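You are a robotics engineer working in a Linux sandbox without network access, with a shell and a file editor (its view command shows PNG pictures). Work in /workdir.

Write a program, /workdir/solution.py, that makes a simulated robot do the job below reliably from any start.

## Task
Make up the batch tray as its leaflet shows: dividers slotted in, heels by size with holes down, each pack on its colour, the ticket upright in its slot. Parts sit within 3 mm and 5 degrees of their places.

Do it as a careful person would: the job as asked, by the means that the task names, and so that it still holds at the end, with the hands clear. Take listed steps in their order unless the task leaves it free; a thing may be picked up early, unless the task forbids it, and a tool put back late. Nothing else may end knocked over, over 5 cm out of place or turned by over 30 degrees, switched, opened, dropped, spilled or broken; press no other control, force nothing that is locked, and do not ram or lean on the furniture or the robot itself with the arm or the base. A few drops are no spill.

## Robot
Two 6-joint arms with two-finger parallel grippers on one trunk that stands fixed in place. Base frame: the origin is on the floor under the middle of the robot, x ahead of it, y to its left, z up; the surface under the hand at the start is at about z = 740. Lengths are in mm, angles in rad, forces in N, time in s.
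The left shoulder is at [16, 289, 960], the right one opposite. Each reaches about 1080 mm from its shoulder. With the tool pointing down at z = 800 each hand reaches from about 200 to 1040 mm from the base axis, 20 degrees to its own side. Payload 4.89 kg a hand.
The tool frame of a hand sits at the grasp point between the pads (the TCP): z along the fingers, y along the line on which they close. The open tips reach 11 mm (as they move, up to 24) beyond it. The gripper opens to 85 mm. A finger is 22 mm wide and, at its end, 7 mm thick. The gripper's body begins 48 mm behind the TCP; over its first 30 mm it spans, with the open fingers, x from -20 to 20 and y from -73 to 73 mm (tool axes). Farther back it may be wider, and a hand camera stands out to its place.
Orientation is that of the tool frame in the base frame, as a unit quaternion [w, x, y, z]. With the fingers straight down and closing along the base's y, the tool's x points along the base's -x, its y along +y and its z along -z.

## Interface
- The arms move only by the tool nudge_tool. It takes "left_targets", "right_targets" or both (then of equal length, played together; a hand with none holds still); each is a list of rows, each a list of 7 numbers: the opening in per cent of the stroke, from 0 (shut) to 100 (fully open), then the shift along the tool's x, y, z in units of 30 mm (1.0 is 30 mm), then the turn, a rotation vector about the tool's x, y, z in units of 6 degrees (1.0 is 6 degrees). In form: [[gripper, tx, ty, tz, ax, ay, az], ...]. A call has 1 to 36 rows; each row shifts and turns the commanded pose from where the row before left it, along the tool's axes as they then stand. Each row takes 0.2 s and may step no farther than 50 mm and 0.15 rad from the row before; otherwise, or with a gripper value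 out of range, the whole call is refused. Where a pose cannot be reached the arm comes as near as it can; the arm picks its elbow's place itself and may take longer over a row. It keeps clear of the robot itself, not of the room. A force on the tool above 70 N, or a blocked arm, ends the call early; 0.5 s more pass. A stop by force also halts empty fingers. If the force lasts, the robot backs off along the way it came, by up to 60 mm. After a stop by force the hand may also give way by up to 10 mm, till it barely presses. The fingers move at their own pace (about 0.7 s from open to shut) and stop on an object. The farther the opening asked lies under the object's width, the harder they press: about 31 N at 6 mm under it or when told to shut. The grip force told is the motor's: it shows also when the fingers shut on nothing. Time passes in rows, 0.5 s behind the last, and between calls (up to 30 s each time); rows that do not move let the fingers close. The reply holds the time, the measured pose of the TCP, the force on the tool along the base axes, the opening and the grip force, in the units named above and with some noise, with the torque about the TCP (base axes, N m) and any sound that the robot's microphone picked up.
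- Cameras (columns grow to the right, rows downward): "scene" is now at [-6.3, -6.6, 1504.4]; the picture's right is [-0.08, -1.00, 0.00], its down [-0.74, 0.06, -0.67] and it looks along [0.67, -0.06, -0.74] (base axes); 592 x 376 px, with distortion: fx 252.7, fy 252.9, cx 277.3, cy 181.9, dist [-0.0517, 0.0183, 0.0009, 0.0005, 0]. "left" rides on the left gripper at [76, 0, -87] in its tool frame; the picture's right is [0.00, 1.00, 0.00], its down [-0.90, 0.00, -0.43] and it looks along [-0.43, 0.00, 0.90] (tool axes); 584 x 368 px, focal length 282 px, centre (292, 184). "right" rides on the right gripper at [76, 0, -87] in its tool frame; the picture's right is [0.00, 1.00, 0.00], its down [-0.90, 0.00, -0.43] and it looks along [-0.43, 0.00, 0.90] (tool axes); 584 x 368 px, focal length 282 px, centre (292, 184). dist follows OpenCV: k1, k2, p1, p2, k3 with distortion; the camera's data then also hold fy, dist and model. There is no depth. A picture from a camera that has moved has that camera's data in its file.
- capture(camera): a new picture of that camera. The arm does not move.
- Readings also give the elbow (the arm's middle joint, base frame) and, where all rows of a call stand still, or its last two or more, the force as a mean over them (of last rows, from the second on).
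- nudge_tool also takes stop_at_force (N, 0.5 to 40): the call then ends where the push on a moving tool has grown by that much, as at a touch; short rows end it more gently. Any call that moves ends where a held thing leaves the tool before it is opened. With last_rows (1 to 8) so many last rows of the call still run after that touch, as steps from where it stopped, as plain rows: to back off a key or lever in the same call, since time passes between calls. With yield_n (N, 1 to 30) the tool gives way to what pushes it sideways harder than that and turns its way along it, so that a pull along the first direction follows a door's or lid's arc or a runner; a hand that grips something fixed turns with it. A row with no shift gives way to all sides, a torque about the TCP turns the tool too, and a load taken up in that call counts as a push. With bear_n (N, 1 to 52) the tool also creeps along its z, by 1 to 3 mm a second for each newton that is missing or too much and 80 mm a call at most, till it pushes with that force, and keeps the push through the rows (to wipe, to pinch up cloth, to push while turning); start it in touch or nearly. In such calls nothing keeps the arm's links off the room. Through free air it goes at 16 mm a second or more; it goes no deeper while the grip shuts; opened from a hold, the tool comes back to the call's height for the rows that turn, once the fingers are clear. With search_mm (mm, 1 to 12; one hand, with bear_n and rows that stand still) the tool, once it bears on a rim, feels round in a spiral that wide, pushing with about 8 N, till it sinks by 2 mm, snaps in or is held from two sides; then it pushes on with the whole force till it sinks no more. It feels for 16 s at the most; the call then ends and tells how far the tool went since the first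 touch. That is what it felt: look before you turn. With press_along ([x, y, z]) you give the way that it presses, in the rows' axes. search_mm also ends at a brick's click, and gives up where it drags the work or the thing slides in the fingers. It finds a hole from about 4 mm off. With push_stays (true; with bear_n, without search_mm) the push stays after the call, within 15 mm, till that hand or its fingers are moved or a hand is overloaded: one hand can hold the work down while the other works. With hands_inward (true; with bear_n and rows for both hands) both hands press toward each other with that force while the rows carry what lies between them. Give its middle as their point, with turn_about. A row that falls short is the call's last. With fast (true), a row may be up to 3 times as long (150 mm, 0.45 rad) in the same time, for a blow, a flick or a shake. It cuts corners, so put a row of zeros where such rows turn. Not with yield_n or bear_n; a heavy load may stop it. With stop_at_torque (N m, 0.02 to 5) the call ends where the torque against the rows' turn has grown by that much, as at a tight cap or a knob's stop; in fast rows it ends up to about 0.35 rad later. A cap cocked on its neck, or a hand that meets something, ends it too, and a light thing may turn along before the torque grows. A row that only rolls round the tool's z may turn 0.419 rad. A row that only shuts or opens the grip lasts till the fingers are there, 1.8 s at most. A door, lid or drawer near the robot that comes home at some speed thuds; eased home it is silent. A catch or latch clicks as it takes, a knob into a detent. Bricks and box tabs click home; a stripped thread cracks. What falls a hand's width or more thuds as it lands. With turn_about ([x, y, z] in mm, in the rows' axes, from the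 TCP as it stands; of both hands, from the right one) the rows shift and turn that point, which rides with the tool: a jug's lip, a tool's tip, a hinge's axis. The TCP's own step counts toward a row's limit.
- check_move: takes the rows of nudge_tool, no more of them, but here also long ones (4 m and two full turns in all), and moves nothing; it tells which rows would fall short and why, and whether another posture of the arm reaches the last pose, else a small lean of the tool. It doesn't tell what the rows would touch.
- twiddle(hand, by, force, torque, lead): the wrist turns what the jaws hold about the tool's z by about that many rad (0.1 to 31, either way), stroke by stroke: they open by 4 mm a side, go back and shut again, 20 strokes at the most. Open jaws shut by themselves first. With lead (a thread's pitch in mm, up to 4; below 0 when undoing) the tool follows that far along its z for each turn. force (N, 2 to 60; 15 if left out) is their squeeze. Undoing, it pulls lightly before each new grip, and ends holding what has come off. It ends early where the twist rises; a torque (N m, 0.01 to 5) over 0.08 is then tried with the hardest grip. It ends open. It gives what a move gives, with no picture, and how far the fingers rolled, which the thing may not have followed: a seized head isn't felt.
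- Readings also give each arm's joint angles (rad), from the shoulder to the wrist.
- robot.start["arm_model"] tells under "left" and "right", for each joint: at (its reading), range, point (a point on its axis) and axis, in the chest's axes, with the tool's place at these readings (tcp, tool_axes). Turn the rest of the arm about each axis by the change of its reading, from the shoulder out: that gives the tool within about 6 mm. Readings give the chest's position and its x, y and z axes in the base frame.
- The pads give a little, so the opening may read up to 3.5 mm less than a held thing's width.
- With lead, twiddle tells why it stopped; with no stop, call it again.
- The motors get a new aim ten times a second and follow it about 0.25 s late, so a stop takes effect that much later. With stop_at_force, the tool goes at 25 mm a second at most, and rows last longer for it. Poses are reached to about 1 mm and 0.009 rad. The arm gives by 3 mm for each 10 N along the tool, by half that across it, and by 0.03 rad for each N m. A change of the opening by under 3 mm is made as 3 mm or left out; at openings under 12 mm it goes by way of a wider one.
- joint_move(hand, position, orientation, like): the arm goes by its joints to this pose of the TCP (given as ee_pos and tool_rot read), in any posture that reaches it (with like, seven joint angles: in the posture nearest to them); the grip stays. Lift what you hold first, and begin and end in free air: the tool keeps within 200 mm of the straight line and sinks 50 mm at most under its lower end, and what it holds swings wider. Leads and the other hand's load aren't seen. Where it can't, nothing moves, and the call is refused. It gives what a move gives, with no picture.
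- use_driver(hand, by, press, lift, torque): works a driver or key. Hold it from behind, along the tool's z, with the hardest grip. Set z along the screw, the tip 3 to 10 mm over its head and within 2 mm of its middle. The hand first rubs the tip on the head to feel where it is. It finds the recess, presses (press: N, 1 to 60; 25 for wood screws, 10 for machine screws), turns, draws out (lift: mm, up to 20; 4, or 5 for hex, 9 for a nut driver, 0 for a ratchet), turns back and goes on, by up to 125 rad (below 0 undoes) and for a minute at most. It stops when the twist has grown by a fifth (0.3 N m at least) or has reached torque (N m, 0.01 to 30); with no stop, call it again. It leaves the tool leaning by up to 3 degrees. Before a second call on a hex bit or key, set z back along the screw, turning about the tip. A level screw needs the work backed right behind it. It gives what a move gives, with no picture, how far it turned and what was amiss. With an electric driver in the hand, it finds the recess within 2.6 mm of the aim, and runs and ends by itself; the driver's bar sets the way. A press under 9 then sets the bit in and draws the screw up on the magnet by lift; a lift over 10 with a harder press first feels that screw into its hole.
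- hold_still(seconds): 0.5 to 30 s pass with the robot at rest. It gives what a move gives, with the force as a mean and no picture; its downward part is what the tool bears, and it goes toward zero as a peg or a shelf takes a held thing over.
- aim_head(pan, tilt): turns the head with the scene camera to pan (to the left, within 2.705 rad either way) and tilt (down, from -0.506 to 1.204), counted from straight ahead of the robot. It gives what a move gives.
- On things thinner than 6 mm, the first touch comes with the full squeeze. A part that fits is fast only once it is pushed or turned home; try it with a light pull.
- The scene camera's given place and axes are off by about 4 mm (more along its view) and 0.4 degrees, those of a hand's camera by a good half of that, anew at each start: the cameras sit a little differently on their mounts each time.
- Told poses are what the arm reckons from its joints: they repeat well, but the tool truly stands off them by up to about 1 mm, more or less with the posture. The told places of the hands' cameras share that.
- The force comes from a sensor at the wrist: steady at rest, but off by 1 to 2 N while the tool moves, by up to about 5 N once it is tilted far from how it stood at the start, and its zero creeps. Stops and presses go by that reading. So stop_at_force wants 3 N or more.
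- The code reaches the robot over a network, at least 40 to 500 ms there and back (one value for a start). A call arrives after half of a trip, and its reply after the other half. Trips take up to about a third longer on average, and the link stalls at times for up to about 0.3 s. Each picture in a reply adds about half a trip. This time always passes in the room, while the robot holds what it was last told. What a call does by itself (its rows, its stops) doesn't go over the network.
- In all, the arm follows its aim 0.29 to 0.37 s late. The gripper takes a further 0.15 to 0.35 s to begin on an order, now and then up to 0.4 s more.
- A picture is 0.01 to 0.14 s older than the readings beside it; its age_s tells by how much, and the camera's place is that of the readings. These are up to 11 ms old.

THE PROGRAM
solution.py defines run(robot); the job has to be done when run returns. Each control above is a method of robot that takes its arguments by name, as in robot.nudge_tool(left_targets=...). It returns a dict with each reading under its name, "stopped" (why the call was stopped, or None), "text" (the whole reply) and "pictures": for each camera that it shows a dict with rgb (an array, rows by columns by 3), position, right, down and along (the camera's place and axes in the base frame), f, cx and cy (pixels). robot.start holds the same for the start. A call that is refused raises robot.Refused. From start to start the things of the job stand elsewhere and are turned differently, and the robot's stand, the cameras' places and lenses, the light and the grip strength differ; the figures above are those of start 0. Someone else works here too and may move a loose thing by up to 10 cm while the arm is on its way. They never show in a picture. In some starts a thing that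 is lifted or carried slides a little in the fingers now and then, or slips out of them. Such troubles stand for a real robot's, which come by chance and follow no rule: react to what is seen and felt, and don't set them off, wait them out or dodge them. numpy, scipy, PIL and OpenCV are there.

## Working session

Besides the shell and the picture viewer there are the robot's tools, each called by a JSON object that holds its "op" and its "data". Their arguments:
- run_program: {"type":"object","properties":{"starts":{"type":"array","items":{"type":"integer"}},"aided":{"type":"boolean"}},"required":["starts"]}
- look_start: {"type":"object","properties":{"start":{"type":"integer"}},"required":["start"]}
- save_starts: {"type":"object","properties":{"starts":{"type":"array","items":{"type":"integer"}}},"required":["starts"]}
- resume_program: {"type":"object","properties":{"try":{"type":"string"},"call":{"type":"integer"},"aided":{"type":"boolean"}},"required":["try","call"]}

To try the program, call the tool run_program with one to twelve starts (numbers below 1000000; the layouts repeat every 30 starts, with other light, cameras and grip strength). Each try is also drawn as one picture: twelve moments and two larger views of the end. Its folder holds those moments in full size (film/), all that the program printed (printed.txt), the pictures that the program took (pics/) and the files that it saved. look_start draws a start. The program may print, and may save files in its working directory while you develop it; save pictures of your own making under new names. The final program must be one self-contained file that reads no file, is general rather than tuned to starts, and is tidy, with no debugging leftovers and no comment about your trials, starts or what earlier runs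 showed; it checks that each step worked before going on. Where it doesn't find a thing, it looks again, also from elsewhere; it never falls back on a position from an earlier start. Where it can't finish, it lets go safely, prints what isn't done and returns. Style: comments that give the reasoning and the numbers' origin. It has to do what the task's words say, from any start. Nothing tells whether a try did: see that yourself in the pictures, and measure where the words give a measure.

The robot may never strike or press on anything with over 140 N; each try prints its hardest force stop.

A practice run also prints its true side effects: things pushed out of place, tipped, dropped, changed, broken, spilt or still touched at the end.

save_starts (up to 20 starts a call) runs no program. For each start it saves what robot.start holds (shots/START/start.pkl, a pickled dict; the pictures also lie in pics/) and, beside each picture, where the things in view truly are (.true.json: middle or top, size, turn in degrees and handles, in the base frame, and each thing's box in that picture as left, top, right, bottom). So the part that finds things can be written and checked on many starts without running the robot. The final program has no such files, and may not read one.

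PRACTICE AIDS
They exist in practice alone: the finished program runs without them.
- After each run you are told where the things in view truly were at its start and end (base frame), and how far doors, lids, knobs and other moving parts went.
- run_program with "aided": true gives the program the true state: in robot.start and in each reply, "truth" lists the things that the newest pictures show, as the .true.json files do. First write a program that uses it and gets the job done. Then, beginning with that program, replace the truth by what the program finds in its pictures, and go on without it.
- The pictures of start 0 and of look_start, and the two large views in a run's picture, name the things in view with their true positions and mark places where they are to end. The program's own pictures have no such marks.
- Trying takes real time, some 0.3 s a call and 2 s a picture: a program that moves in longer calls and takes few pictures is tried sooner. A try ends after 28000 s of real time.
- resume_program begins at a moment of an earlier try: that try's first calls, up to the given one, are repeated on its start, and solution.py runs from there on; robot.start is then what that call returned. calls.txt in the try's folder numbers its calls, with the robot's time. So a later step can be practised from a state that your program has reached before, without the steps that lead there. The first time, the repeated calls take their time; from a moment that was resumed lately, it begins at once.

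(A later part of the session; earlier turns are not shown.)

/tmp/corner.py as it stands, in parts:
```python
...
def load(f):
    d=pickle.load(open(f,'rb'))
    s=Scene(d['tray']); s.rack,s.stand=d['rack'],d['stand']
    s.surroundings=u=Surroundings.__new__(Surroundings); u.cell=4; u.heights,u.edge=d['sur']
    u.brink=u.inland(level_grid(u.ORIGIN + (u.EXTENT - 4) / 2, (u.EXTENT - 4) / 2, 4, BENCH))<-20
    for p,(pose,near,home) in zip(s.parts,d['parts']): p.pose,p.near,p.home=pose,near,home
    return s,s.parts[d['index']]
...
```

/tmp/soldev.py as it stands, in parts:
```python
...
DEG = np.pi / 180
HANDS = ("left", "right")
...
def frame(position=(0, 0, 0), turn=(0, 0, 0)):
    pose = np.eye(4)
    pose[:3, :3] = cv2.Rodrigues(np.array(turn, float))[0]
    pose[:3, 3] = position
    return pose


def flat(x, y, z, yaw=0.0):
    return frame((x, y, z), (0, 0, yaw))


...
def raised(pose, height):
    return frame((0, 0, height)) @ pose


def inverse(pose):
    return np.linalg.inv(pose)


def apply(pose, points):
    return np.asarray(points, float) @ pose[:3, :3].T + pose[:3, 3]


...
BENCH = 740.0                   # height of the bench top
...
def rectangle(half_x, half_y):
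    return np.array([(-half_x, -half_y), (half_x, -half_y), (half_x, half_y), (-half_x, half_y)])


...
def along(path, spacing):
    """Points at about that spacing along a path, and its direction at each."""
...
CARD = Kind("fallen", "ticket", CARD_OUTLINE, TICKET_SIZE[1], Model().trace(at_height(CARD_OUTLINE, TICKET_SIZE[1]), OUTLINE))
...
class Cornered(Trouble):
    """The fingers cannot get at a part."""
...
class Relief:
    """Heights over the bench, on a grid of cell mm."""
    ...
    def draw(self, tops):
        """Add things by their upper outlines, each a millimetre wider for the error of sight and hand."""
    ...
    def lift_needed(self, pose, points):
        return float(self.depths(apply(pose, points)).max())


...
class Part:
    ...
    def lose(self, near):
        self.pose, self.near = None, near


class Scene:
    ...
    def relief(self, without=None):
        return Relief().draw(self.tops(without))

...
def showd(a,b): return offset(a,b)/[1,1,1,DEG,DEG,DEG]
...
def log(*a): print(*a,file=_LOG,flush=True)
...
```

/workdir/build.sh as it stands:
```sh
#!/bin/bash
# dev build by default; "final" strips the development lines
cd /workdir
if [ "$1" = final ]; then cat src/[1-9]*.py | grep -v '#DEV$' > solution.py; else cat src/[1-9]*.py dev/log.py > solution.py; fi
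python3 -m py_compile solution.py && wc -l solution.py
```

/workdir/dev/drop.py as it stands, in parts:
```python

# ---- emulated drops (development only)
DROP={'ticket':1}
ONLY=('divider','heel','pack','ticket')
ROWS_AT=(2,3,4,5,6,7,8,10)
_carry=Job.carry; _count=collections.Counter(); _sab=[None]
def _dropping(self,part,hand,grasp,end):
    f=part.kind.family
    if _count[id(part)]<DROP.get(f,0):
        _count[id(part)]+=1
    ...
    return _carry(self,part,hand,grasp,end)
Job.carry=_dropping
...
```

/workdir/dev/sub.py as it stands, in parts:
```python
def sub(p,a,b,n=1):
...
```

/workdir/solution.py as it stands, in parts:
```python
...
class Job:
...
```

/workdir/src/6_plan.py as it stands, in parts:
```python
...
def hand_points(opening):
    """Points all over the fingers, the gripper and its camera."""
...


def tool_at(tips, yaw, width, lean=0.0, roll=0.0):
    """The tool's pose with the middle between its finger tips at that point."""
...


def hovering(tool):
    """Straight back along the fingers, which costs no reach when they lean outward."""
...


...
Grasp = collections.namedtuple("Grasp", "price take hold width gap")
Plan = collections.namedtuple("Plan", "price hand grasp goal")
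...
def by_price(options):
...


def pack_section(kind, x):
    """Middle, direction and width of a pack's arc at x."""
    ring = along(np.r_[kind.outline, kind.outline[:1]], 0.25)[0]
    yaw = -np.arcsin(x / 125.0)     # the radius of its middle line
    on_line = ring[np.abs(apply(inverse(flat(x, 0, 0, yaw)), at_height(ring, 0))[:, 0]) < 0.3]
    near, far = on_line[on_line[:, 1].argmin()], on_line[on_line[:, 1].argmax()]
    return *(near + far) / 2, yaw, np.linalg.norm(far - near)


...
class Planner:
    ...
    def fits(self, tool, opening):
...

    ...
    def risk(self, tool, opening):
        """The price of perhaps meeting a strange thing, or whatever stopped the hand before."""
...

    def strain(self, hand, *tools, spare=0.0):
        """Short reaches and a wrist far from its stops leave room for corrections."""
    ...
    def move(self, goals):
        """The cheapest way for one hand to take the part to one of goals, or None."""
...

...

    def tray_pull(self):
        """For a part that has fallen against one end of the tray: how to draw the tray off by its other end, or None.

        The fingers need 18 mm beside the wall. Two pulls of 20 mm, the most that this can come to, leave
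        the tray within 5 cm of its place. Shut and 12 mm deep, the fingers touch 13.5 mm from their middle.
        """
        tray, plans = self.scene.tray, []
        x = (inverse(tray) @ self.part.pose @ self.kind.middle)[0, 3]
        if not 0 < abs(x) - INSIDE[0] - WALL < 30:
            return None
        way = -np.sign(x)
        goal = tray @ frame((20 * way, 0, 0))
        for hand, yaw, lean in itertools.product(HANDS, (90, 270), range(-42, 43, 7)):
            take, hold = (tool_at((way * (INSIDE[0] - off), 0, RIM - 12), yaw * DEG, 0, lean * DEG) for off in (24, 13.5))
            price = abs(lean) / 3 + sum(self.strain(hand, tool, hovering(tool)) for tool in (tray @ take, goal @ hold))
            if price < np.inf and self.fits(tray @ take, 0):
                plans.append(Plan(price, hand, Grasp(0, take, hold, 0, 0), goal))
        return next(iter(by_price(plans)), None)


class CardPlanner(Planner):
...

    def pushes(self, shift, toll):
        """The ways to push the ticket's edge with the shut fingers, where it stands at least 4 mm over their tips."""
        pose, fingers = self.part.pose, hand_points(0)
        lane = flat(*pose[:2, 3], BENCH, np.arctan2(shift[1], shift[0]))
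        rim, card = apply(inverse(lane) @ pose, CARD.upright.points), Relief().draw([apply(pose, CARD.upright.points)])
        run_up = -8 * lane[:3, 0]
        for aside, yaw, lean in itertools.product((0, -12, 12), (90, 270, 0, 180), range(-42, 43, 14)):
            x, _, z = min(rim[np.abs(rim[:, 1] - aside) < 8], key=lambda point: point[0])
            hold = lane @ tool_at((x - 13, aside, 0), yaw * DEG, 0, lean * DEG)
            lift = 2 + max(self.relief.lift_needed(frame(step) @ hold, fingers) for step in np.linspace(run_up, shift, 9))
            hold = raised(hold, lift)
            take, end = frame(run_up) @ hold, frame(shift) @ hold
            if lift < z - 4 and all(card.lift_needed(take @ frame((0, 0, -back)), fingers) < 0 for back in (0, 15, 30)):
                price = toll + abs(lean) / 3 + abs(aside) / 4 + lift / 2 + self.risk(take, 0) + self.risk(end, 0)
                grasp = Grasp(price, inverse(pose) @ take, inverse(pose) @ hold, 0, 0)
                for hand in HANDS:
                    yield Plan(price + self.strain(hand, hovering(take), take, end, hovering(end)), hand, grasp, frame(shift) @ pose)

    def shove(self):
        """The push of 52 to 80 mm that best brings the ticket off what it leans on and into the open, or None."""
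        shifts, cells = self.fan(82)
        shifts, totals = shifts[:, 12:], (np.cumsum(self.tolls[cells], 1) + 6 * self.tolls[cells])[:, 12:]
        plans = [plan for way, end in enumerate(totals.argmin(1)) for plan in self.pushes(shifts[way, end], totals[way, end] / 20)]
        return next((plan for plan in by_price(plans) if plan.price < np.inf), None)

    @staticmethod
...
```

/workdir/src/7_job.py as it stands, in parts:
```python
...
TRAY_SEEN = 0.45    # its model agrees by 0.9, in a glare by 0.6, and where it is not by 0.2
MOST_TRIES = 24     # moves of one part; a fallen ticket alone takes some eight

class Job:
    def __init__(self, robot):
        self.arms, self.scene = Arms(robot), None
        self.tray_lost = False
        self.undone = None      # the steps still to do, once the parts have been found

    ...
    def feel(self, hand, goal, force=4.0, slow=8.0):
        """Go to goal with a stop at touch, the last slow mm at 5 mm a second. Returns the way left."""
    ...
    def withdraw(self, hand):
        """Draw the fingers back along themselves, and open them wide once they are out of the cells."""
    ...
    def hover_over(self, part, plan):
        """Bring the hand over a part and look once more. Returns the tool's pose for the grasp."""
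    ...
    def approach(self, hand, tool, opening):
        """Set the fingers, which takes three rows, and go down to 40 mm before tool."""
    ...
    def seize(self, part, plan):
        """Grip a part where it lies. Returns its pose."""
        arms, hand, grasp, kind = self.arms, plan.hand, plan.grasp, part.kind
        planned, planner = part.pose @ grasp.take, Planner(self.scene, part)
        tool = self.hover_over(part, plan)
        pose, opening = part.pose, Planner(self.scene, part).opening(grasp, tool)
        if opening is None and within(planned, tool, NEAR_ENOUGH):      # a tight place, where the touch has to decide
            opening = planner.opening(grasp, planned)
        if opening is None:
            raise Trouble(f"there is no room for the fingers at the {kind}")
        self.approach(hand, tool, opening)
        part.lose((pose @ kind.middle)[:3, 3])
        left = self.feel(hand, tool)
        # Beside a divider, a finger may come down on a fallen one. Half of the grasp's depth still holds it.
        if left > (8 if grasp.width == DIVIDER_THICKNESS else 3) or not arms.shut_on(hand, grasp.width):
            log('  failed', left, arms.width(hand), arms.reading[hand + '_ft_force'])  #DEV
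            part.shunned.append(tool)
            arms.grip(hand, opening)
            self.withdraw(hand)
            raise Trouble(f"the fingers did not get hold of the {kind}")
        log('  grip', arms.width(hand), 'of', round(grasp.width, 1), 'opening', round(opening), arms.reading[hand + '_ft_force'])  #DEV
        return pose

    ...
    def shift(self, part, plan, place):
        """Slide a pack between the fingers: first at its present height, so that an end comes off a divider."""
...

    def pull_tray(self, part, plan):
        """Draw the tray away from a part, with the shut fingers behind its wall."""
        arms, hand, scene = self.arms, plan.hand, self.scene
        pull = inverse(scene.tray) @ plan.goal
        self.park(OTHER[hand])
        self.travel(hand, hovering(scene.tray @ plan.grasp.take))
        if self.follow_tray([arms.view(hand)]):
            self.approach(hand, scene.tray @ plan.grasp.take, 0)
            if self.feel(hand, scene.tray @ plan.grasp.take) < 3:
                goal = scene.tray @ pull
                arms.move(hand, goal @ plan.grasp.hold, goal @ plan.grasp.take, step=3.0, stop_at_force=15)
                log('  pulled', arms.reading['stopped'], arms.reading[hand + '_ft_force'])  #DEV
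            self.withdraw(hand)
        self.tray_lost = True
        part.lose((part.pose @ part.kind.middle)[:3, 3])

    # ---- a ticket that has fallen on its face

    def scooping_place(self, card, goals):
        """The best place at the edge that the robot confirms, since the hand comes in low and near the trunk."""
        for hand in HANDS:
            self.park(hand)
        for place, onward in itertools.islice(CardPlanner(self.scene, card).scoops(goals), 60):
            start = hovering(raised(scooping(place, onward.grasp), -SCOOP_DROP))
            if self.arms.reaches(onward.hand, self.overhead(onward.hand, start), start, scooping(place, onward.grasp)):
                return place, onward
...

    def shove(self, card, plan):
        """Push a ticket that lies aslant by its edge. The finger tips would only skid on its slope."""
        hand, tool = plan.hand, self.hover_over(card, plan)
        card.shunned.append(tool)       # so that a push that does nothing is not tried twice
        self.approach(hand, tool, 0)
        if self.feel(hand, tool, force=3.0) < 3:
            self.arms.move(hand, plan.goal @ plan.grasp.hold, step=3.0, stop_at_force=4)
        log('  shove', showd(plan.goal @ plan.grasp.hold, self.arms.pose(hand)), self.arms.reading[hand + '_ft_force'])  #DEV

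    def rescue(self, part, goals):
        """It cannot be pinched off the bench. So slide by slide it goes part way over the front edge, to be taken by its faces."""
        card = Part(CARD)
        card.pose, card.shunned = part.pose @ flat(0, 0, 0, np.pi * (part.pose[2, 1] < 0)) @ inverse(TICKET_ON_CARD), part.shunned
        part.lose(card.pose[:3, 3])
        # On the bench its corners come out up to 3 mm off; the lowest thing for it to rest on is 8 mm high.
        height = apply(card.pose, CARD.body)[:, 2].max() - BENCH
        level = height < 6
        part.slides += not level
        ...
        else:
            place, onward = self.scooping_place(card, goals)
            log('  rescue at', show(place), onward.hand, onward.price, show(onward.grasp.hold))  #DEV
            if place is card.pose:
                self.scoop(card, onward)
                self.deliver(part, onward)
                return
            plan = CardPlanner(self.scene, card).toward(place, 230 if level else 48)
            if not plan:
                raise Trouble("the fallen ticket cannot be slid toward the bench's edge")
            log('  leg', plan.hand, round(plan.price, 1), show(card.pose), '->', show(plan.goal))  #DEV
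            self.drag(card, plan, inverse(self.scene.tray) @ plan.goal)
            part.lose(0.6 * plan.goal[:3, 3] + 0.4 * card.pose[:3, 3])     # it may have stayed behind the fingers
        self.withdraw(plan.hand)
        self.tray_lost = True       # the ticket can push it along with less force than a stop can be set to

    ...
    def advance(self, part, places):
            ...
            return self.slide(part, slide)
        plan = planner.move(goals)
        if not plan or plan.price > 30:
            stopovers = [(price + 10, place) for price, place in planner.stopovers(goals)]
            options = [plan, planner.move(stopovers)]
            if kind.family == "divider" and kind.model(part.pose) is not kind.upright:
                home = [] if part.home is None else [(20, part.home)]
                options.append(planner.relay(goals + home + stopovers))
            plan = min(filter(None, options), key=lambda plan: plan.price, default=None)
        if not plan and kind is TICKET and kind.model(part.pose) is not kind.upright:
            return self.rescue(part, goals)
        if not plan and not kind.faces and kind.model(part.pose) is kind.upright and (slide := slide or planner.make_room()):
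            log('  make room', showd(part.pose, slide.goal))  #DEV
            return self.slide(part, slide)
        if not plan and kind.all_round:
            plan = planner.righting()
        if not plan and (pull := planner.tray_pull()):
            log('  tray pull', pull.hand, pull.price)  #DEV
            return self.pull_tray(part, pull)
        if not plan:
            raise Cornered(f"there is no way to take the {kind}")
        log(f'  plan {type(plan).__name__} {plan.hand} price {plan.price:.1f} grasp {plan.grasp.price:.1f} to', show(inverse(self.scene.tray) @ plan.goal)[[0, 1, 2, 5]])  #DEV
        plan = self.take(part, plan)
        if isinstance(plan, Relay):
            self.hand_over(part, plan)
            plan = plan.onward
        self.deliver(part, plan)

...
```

View /tmp/a.png

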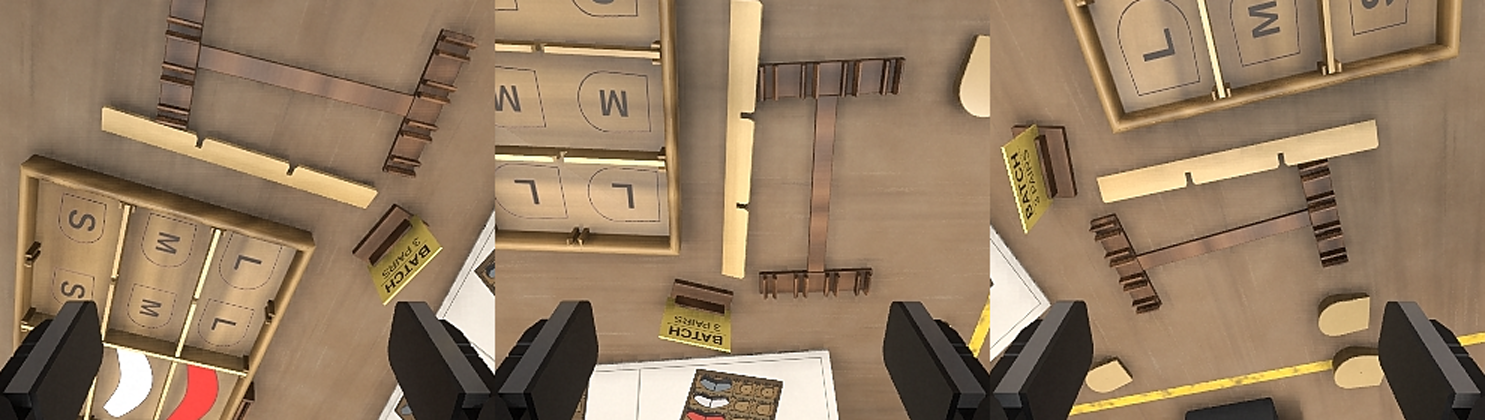

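```bash
cd /workdir && python3 - <<'E'
exec(open('dev/sub.py').read())
s=open('src/6_plan.py').read()
i=s.index('    def pushes(self, shift, toll):'); j=s.index('    def shove(self):')
old=s[i:j]; s=s[:i]+s[j:]
open('src/6_plan.py','w').write(s)
sub('src/6_plan.py','''    def tray_pull(self):
''','''    def pushes(self, outline, shift, toll=0.0):
        """The ways to push a lying plate's edge with the shut fingers, where it stands at least 4 mm over their tips."""
        pose, fingers = self.part.pose, hand_points(0)
        lane = flat(*pose[:2, 3], BENCH, np.arctan2(shift[1], shift[0]))
        rim, plate = apply(inverse(lane) @ pose, outline), Relief().draw([apply(pose, outline)])
        run_up = -8 * lane[:3, 0]
        for aside, yaw, lean in itertools.product((0, -12, 12), (90, 270, 0, 180), range(-42, 43, 14)):
            x, _, z = min(rim[np.abs(rim[:, 1] - aside) < 8], key=lambda point: point[0])
            hold = lane @ tool_at((x - 13, aside, 0), yaw * DEG, 0, lean * DEG)
            lift = 2 + max(self.relief.lift_needed(frame(step) @ hold, fingers) for step in np.linspace(run_up, shift, 9))
            hold = raised(hold, lift)
            take, end = frame(run_up) @ hold, frame(shift) @ hold
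            if lift < z - 4 and all(plate.lift_needed(take @ frame((0, 0, -back)), fingers) < 0 for back in (0, 15, 30)):
                price = toll + abs(lean) / 3 + abs(aside) / 4 + lift / 2 + self.risk(take, 0) + self.risk(end, 0)
                grasp = Grasp(price, inverse(pose) @ take, inverse(pose) @ hold, 0, 0)
                for hand in HANDS:
                    yield Plan(price + self.strain(hand, hovering(take), take, end, hovering(end)), hand, grasp, frame(shift) @ pose)

    def lay_flat(self):
        """For a divider that slopes from the rack down to the bench, where no finger gets round it: a push off it, or None."""
        kind, pose = self.kind, self.part.pose
        slope = pose[2, 2]
        if not 0.1 < abs(slope) < 0.7 or apply(pose, kind.body)[:, 2].min() > BENCH + 3:
            return None
        face = rectangle(kind.half_length, kind.height / 2)
        outline = apply(kind.middle, np.insert(along(np.r_[face, face[:1]], 4.0)[0], 1, 0, axis=1))
        # Of the 22 mm, 6 pass before the fingers' thin ends touch.
        downhill = -slope * pose[:3, 2] * (1, 1, 0)
        return cheapest_of(self.pushes(outline, 22 * downhill / np.linalg.norm(downhill)))

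    def tray_pull(self):
''')
sub('src/6_plan.py','''        plans = [plan for way, end in enumerate(totals.argmin(1)) for plan in self.pushes(shifts[way, end], totals[way, end] / 20)]
        return next((plan for plan in by_price(plans) if plan.price < np.inf), None)
''','''        return cheapest_of(plan for way, end in enumerate(totals.argmin(1))
                           for plan in self.pushes(CARD.upright.points, shifts[way, end], totals[way, end] / 20))
''')
sub('src/6_plan.py','''def pack_section(kind, x):''','''def cheapest_of(plans):
    return min((plan for plan in plans if plan and plan.price < np.inf), key=lambda plan: plan.price, default=None)


def pack_section(kind, x):''')
sub('src/6_plan.py','''        The fingers need 18 mm beside the wall. Two pulls of 20 mm, the most that this can come to, leave
        the tray within 5 cm of its place. Shut and 12 mm deep, the fingers touch 13.5 mm from their middle.
''','''        The fingers need 18 mm beside the wall. Shut and 12 mm deep, they touch it 13.5 mm from their middle.
''')
sub('src/6_plan.py','''            if price < np.inf and self.fits(tray @ take, 0):
                plans.append(Plan(price, hand, Grasp(0, take, hold, 0, 0), goal))
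        return next(iter(by_price(plans)), None)
''','''            if self.fits(tray @ take, 0):
                plans.append(Plan(price, hand, Grasp(0, take, hold, 0, 0), goal))
        return cheapest_of(plans)
''')
sub('src/7_job.py','''            plan = min(filter(None, options), key=lambda plan: plan.price, default=None)
''','''            plan = cheapest_of(options)
''')
sub('src/7_job.py','''        if not plan and (pull := planner.tray_pull()):
            log('  tray pull', pull.hand, pull.price)  #DEV
            return self.pull_tray(part, pull)
        if not plan:
            raise Cornered(f"there is no way to take the {kind}")
''','''        if not plan:
            return self.free(part, planner)
''')
sub('src/7_job.py','''    # ---- a ticket that has fallen on its face
''','''    def shove(self, plate, plan):
        """Push a plate that lies aslant by its edge. The finger tips would only skid on its slope."""
        hand, tool = plan.hand, self.hover_over(plate, plan)
        plate.shunned.append(tool)      # so that a push that does nothing is not tried twice
        self.approach(hand, tool, 0)
        if self.feel(hand, tool, force=3.0) < 3:
            self.arms.move(hand, plan.goal @ plan.grasp.hold, step=3.0, stop_at_force=4)
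        log('  shove', showd(plan.goal @ plan.grasp.hold, self.arms.pose(hand)), self.arms.reading[hand + '_ft_force'])  #DEV

    def free(self, part, planner):
        """Make room for the fingers at a part that can neither be taken nor slid under their tips."""
        if self.pulls < MOST_PULLS and (plan := planner.tray_pull()):
            log('  tray pull', plan.hand, plan.price)  #DEV
            self.pull_tray(plan)
        elif part.kind.family == "divider" and (plan := planner.lay_flat()):
            log('  lay flat', plan.hand, plan.price)  #DEV
            self.shove(part, plan)
        else:
            raise Cornered(f"there is no way to take the {part.kind}")
        self.withdraw(plan.hand)
        self.tray_lost = True
        part.lose((part.pose @ part.kind.middle)[:3, 3])

    # ---- a ticket that has fallen on its face
''')
s=open('src/7_job.py').read()
i=s.index('    def shove(self, card, plan):'); j=s.index('    def rescue(self, part, goals):')
s=s[:i]+s[j:]; open('src/7_job.py','w').write(s)
sub('src/7_job.py','''    def pull_tray(self, part, plan):
        """Draw the tray away from a part, with the shut fingers behind its wall."""''','''    def pull_tray(self, plan):
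        """Draw the tray along, with the shut fingers behind its wall."""''')
sub('src/7_job.py','''                goal = scene.tray @ pull
''','''                goal, self.pulls = scene.tray @ pull, self.pulls + 1
''')
sub('src/7_job.py','''_ft_force'])  #DEV
            self.withdraw(hand)
        self.tray_lost = True
        part.lose((part.pose @ part.kind.middle)[:3, 3])

    def shove''','''_ft_force'])  #DEV

    def shove''')
sub('src/7_job.py','''MOST_TRIES = 24 ''','''MOST_PULLS = 2      # of 20 mm each, so that the tray stays within 5 cm of its place
MOST_TRIES = 24 ''')
sub('src/7_job.py','''        self.tray_lost = False
''','''        self.tray_lost, self.pulls = False, 0
''')
E
grep -n "def pull_tray" -A14 src/7_job.py; python3 - <<'E'
import pickle
for n in (178,185,191):
    d=pickle.load(open(f'/workdir/runs/078_start3058/s{n}.pkl','rb')); print(n,d['index'],[None if p[0] is None else p[0][:3,3].round() for p in d['parts'][:4]])
E
python3 dev/resume.py 078_start3058:191
```

```text
476:    def pull_tray(self, plan):
477-        """Draw the tray along, with the shut fingers behind its wall."""
478-        arms, hand, scene = self.arms, plan.hand, self.scene
479-        pull = inverse(scene.tray) @ plan.goal
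480-        self.park(OTHER[hand])
481-        self.travel(hand, hovering(scene.tray @ plan.grasp.take))
482-        if self.follow_tray([arms.view(hand)]):
483-            self.approach(hand, scene.tray @ plan.grasp.take, 0)
484-            if self.feel(hand, scene.tray @ plan.grasp.take) < 3:
485-                goal, self.pulls = scene.tray @ pull, self.pulls + 1
486-                arms.move(hand, goal @ plan.grasp.hold, goal @ plan.grasp.take, step=3.0, stop_at_force=15)
487-                log('  pulled', arms.reading['stopped'], arms.reading[hand + '_ft_force'])  #DEV
488-
489-    def shove(self, plate, plan):
490-        """Push a plate that lies aslant by its edge. The finger tips would only skid on its slope."""
178 1 [array([ 756., -140.,  746.]), None, array([ 679., -137.,  746.]), array([ 717., -143.,  746.])]
185 1 [array([ 756., -140.,  746.]), None, array([ 679., -137.,  746.]), array([ 717., -143.,  746.])]
191 1 [array([ 756., -140.,  746.]), None, array([ 679., -137.,  746.]), array([ 717., -143.,  746.])]
```

{"op": "resume_program", "data": {"try": "078_start3058", "call": 190, "aided": true}}

```text
start 3058: the program ran to its end; ended at 911 s after 66 calls; force stops 0; side effects: none; picture: runs/079_start3058/film.png
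truly, at the start (base frame, mm): wooden batch tray middle [726.0, -103.0, 754.0], turned -92.0 degrees; small bare heel middle [612.0, -478.0, 748.0], turned -90.0 degrees; small bare heel middle [972.0, 285.0, 748.0], turned 9.0 degrees; banded pack of grey covers middle [617.0, -359.0, 751.0], turned -92.0 degrees; medium bare heel middle [702.0, 260.0, 749.0], turned -8.0 degrees; medium bare heel middle [725.0, -548.0, 749.0], turned -17.0 degrees; banded pack of white covers middle [1014.0, -340.0, 751.0], turned 135.0 degrees; large bare heel middle [834.0, -521.0, 751.0], turned -89.0 degrees; large bare heel middle [694.0, 342.0, 751.0], turned -20.0 degrees; banded pack of red covers middle [805.0, -385.0, 751.0], turned -40.0 degrees; long divider middle [796.0, 192.0, 757.0], turned 3.0 degrees; short divider middle [799.0, 133.0, 757.0], turned 3.0 degrees; long divider middle [798.0, 162.0, 757.0], turned 3.0 degrees; short divider middle [801.0, 103.0, 757.0], turned 3.0 degrees; yellow batch ticket middle [920.0, 37.0, 775.0], turned -106.0 degrees; feed plate middle [710.0, -660.0, 761.0], turned 0.0 degrees
truly, at the end (base frame, mm): wooden batch tray middle [723.0, -139.0, 754.0], turned -92.0 degrees; small bare heel middle [612.0, -478.0, 748.0], turned -90.0 degrees; small bare heel middle [972.0, 285.0, 748.0], turned 9.0 degrees; banded pack of grey covers middle [617.0, -367.0, 751.0], turned -91.0 degrees; medium bare heel middle [702.0, 260.0, 749.0], turned -8.0 degrees; medium bare heel middle [725.0, -548.0, 749.0], turned -17.0 degrees; banded pack of white covers middle [1014.0, -340.0, 751.0], turned 135.0 degrees; large bare heel middle [834.0, -521.0, 751.0], turned -89.0 degrees; large bare heel middle [694.0, 342.0, 751.0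], turned -20.0 degrees; banded pack of red covers middle [805.0, -385.0, 751.0], turned -40.0 degrees; long divider middle [677.0, -138.0, 757.0], turned -92.0 degrees; short divider middle [716.0, -143.0, 757.0], turned 178.0 degrees; long divider middle [755.0, -140.0, 757.0], turned -92.0 degrees; short divider middle [720.0, -61.0, 757.0], turned -2.0 degrees; yellow batch ticket middle [920.0, 37.0, 775.0], turned -106.0 degrees
Trying again, as the part has left the fingers.
The tray is made up, and every part was seen in its place.
```

```bash
cd /workdir && grep -vE "picture|fine|  tray" runs/079_start3058/log.txt | cut -c1-150; python3 - <<'E'
import cv2,numpy as np
a=[cv2.imread(f'/workdir/runs/078_start3041/pics/{n:03d}_left.png') for n in (87,90,92,103,105,107)]
a=[i[40:290,130:460] for i in a]
cv2.imwrite('/tmp/a.png',cv2.resize(np.vstack([np.hstack(a[:3]),np.hstack(a[3:])]),None,fx=1.4,fy=1.4,interpolation=cv2.INTER_CUBIC))
E
```

```text
EMULATED resume short divider
  upright short divider 0.33 [668.95  26.2  746.     0.     0.   177.67]
  tumbled 0.91 [768.87  83.99 752.56 119.76  -2.36  -1.67]
  found TRUE-est [ 0.5 -2.6 -0.3] yaw 0.4 tilt 109
short divider t=680.3 at [768.87  83.99 752.56 119.76  -2.36  -1.67] off [ 42.57 146.68   6.56 119.77   0.08  -0.26]
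  lay flat left 3.411490326576931
  look 0.87 [-0.06 -1.53  0.07] TRUE-est [ 0.6 -1.1 -1.4] yaw 0.4 tilt 109
  shove [ 0.09  0.39  0.04  0.11 -0.    0.02] [0.5, -0.6, 0.0]
  upright short divider 0.39 [756.57  60.01 746.     0.     0.    -2.41]
  tumbled 0.97 [ 767.95   69.27  742.35   -2.61 -125.94  126.04]
  found TRUE-est [-0.5  0.4 -0.7] yaw -179.5 tilt 90
short divider t=759.2 at [ 767.95   69.27  742.35   -2.61 -125.94  126.04] off [  42.51  132.84   -3.65   -0.03 -127.13  127.23]
  plan Relay left price 20.3 grasp 10.5 to [-141.7  -142.77  182.22  -82.73]
  look 0.98 [-0.07  0.39  0.13] TRUE-est [-0.4 -0.  -0.7] yaw -179.6 tilt 90
  grip 22.1 of 22.0 opening 31 [0.0, -0.1, 0.8]
  short by 0.1
  #33 t=804.2 stopped: stopped in row 4 (left hand): the held thing left the tool; the commanded pose is now the measured one []
TROUBLE the part has left the fingers
  upright short divider 0.45 [759.56 -39.84 746.    -0.    -0.   -92.15]
  tumbled 0.96 [768.38  68.67 742.36  89.91  -1.69  -1.86]
  found TRUE-est [ 1.  -0.4 -1.4] yaw 0.3 tilt 90
short divider t=815.8 at [768.38  68.67 742.36  89.91  -1.69  -1.86] off [ 42.97 132.25  -3.64  89.92   0.16  -0.02]
  plan Relay left price 19.1 grasp 10.5 to [-141.7  -142.77  182.22   87.11]
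  look 0.98 [ 0.3  -0.52  0.13] TRUE-est [ 0.7  0.1 -1.3] yaw 0.3 tilt 90
  grip 22.1 of 22.0 opening 31 [0.0, 0.0, 1.6]
  short by 0.1
  carry lifts [0 0 0 0 0 0 0 0 0]
  relay False [-0.15  0.37 -0.08 -0.1  -0.24 -0.11]
  carry lifts [0 0 0 0 0 0 0 0 0]
  held TRUE-est [ 0.2 -0.6 -1.6] yaw 0.1 tilt 0
  end in 1.0 [1.1, 0.8, 0.8]
  at wall False 2.2 [3.5, 0.7, 1.0]
  level False [0.4, 2.9, 1.1] [-0.02, 0.07, -0.01]
  #61 t=901.1 stopped: stopped in row 10 (right hand): the force on the tool changed by as much as was asked; the commanded pose now lies on the row's
  seated 0.3 [0.0, 0.5, 1.2]
  look 0.95 [ 0.   -0.37  0.21] TRUE-est [0. 1. 0.] yaw 0.1 tilt 0
  DONE short divider [ 0.   -0.37 -0.05]
END 911.1
```

View /tmp/a.png

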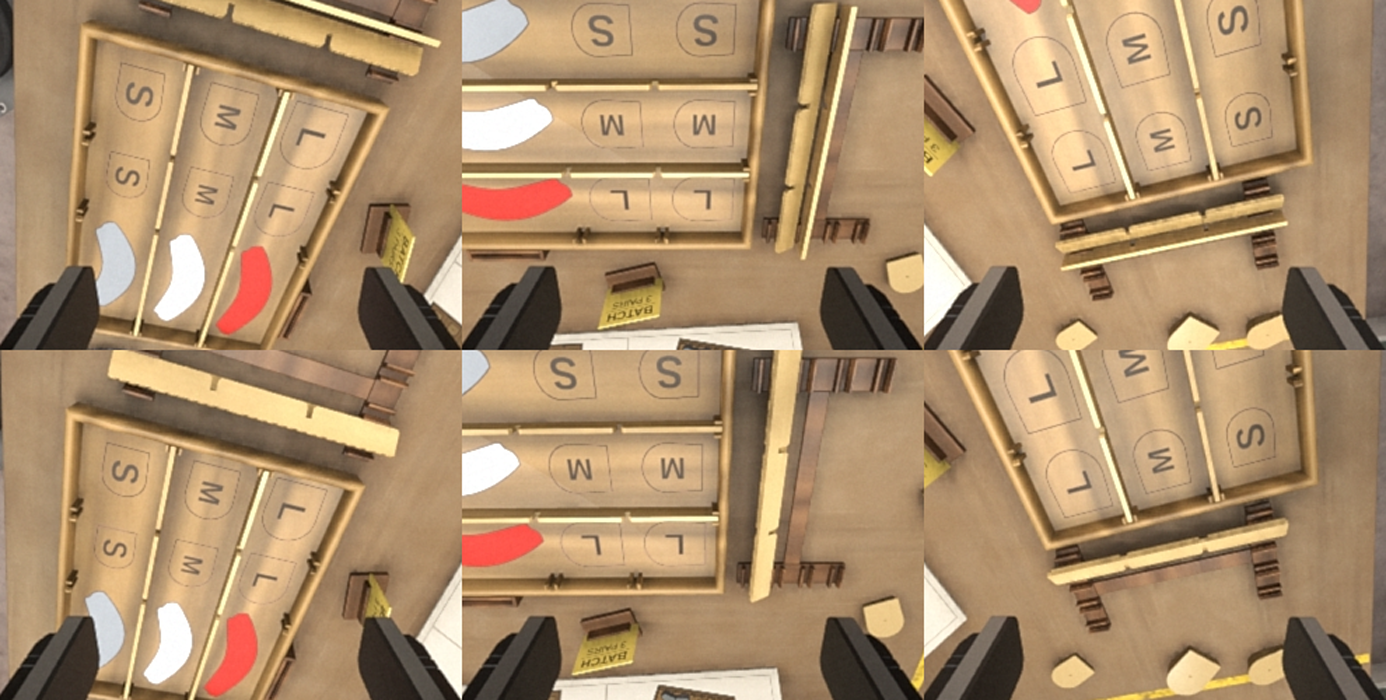

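```bash
cd /workdir && cp -r src dev/src_ctx15b && ./build.sh && cat dev/drop.py >> solution.py && cat > dev/drop3.py <<'E'

DROP={'divider':1}
ONLY=('divider',)
ROWS_AT=(0,1,1,2,2,3,4)
MOST_TRIES=9
_bt=Job.bring_twin
def _bring_twin(self,part):
    for p in self.scene.parts:
        if p.kind is part.kind: _count[id(p)]=9
    _bt(self,part)
Job.bring_twin=_bring_twin
E
cat dev/drop3.py >> solution.py
```

```text
2465 solution.py
```

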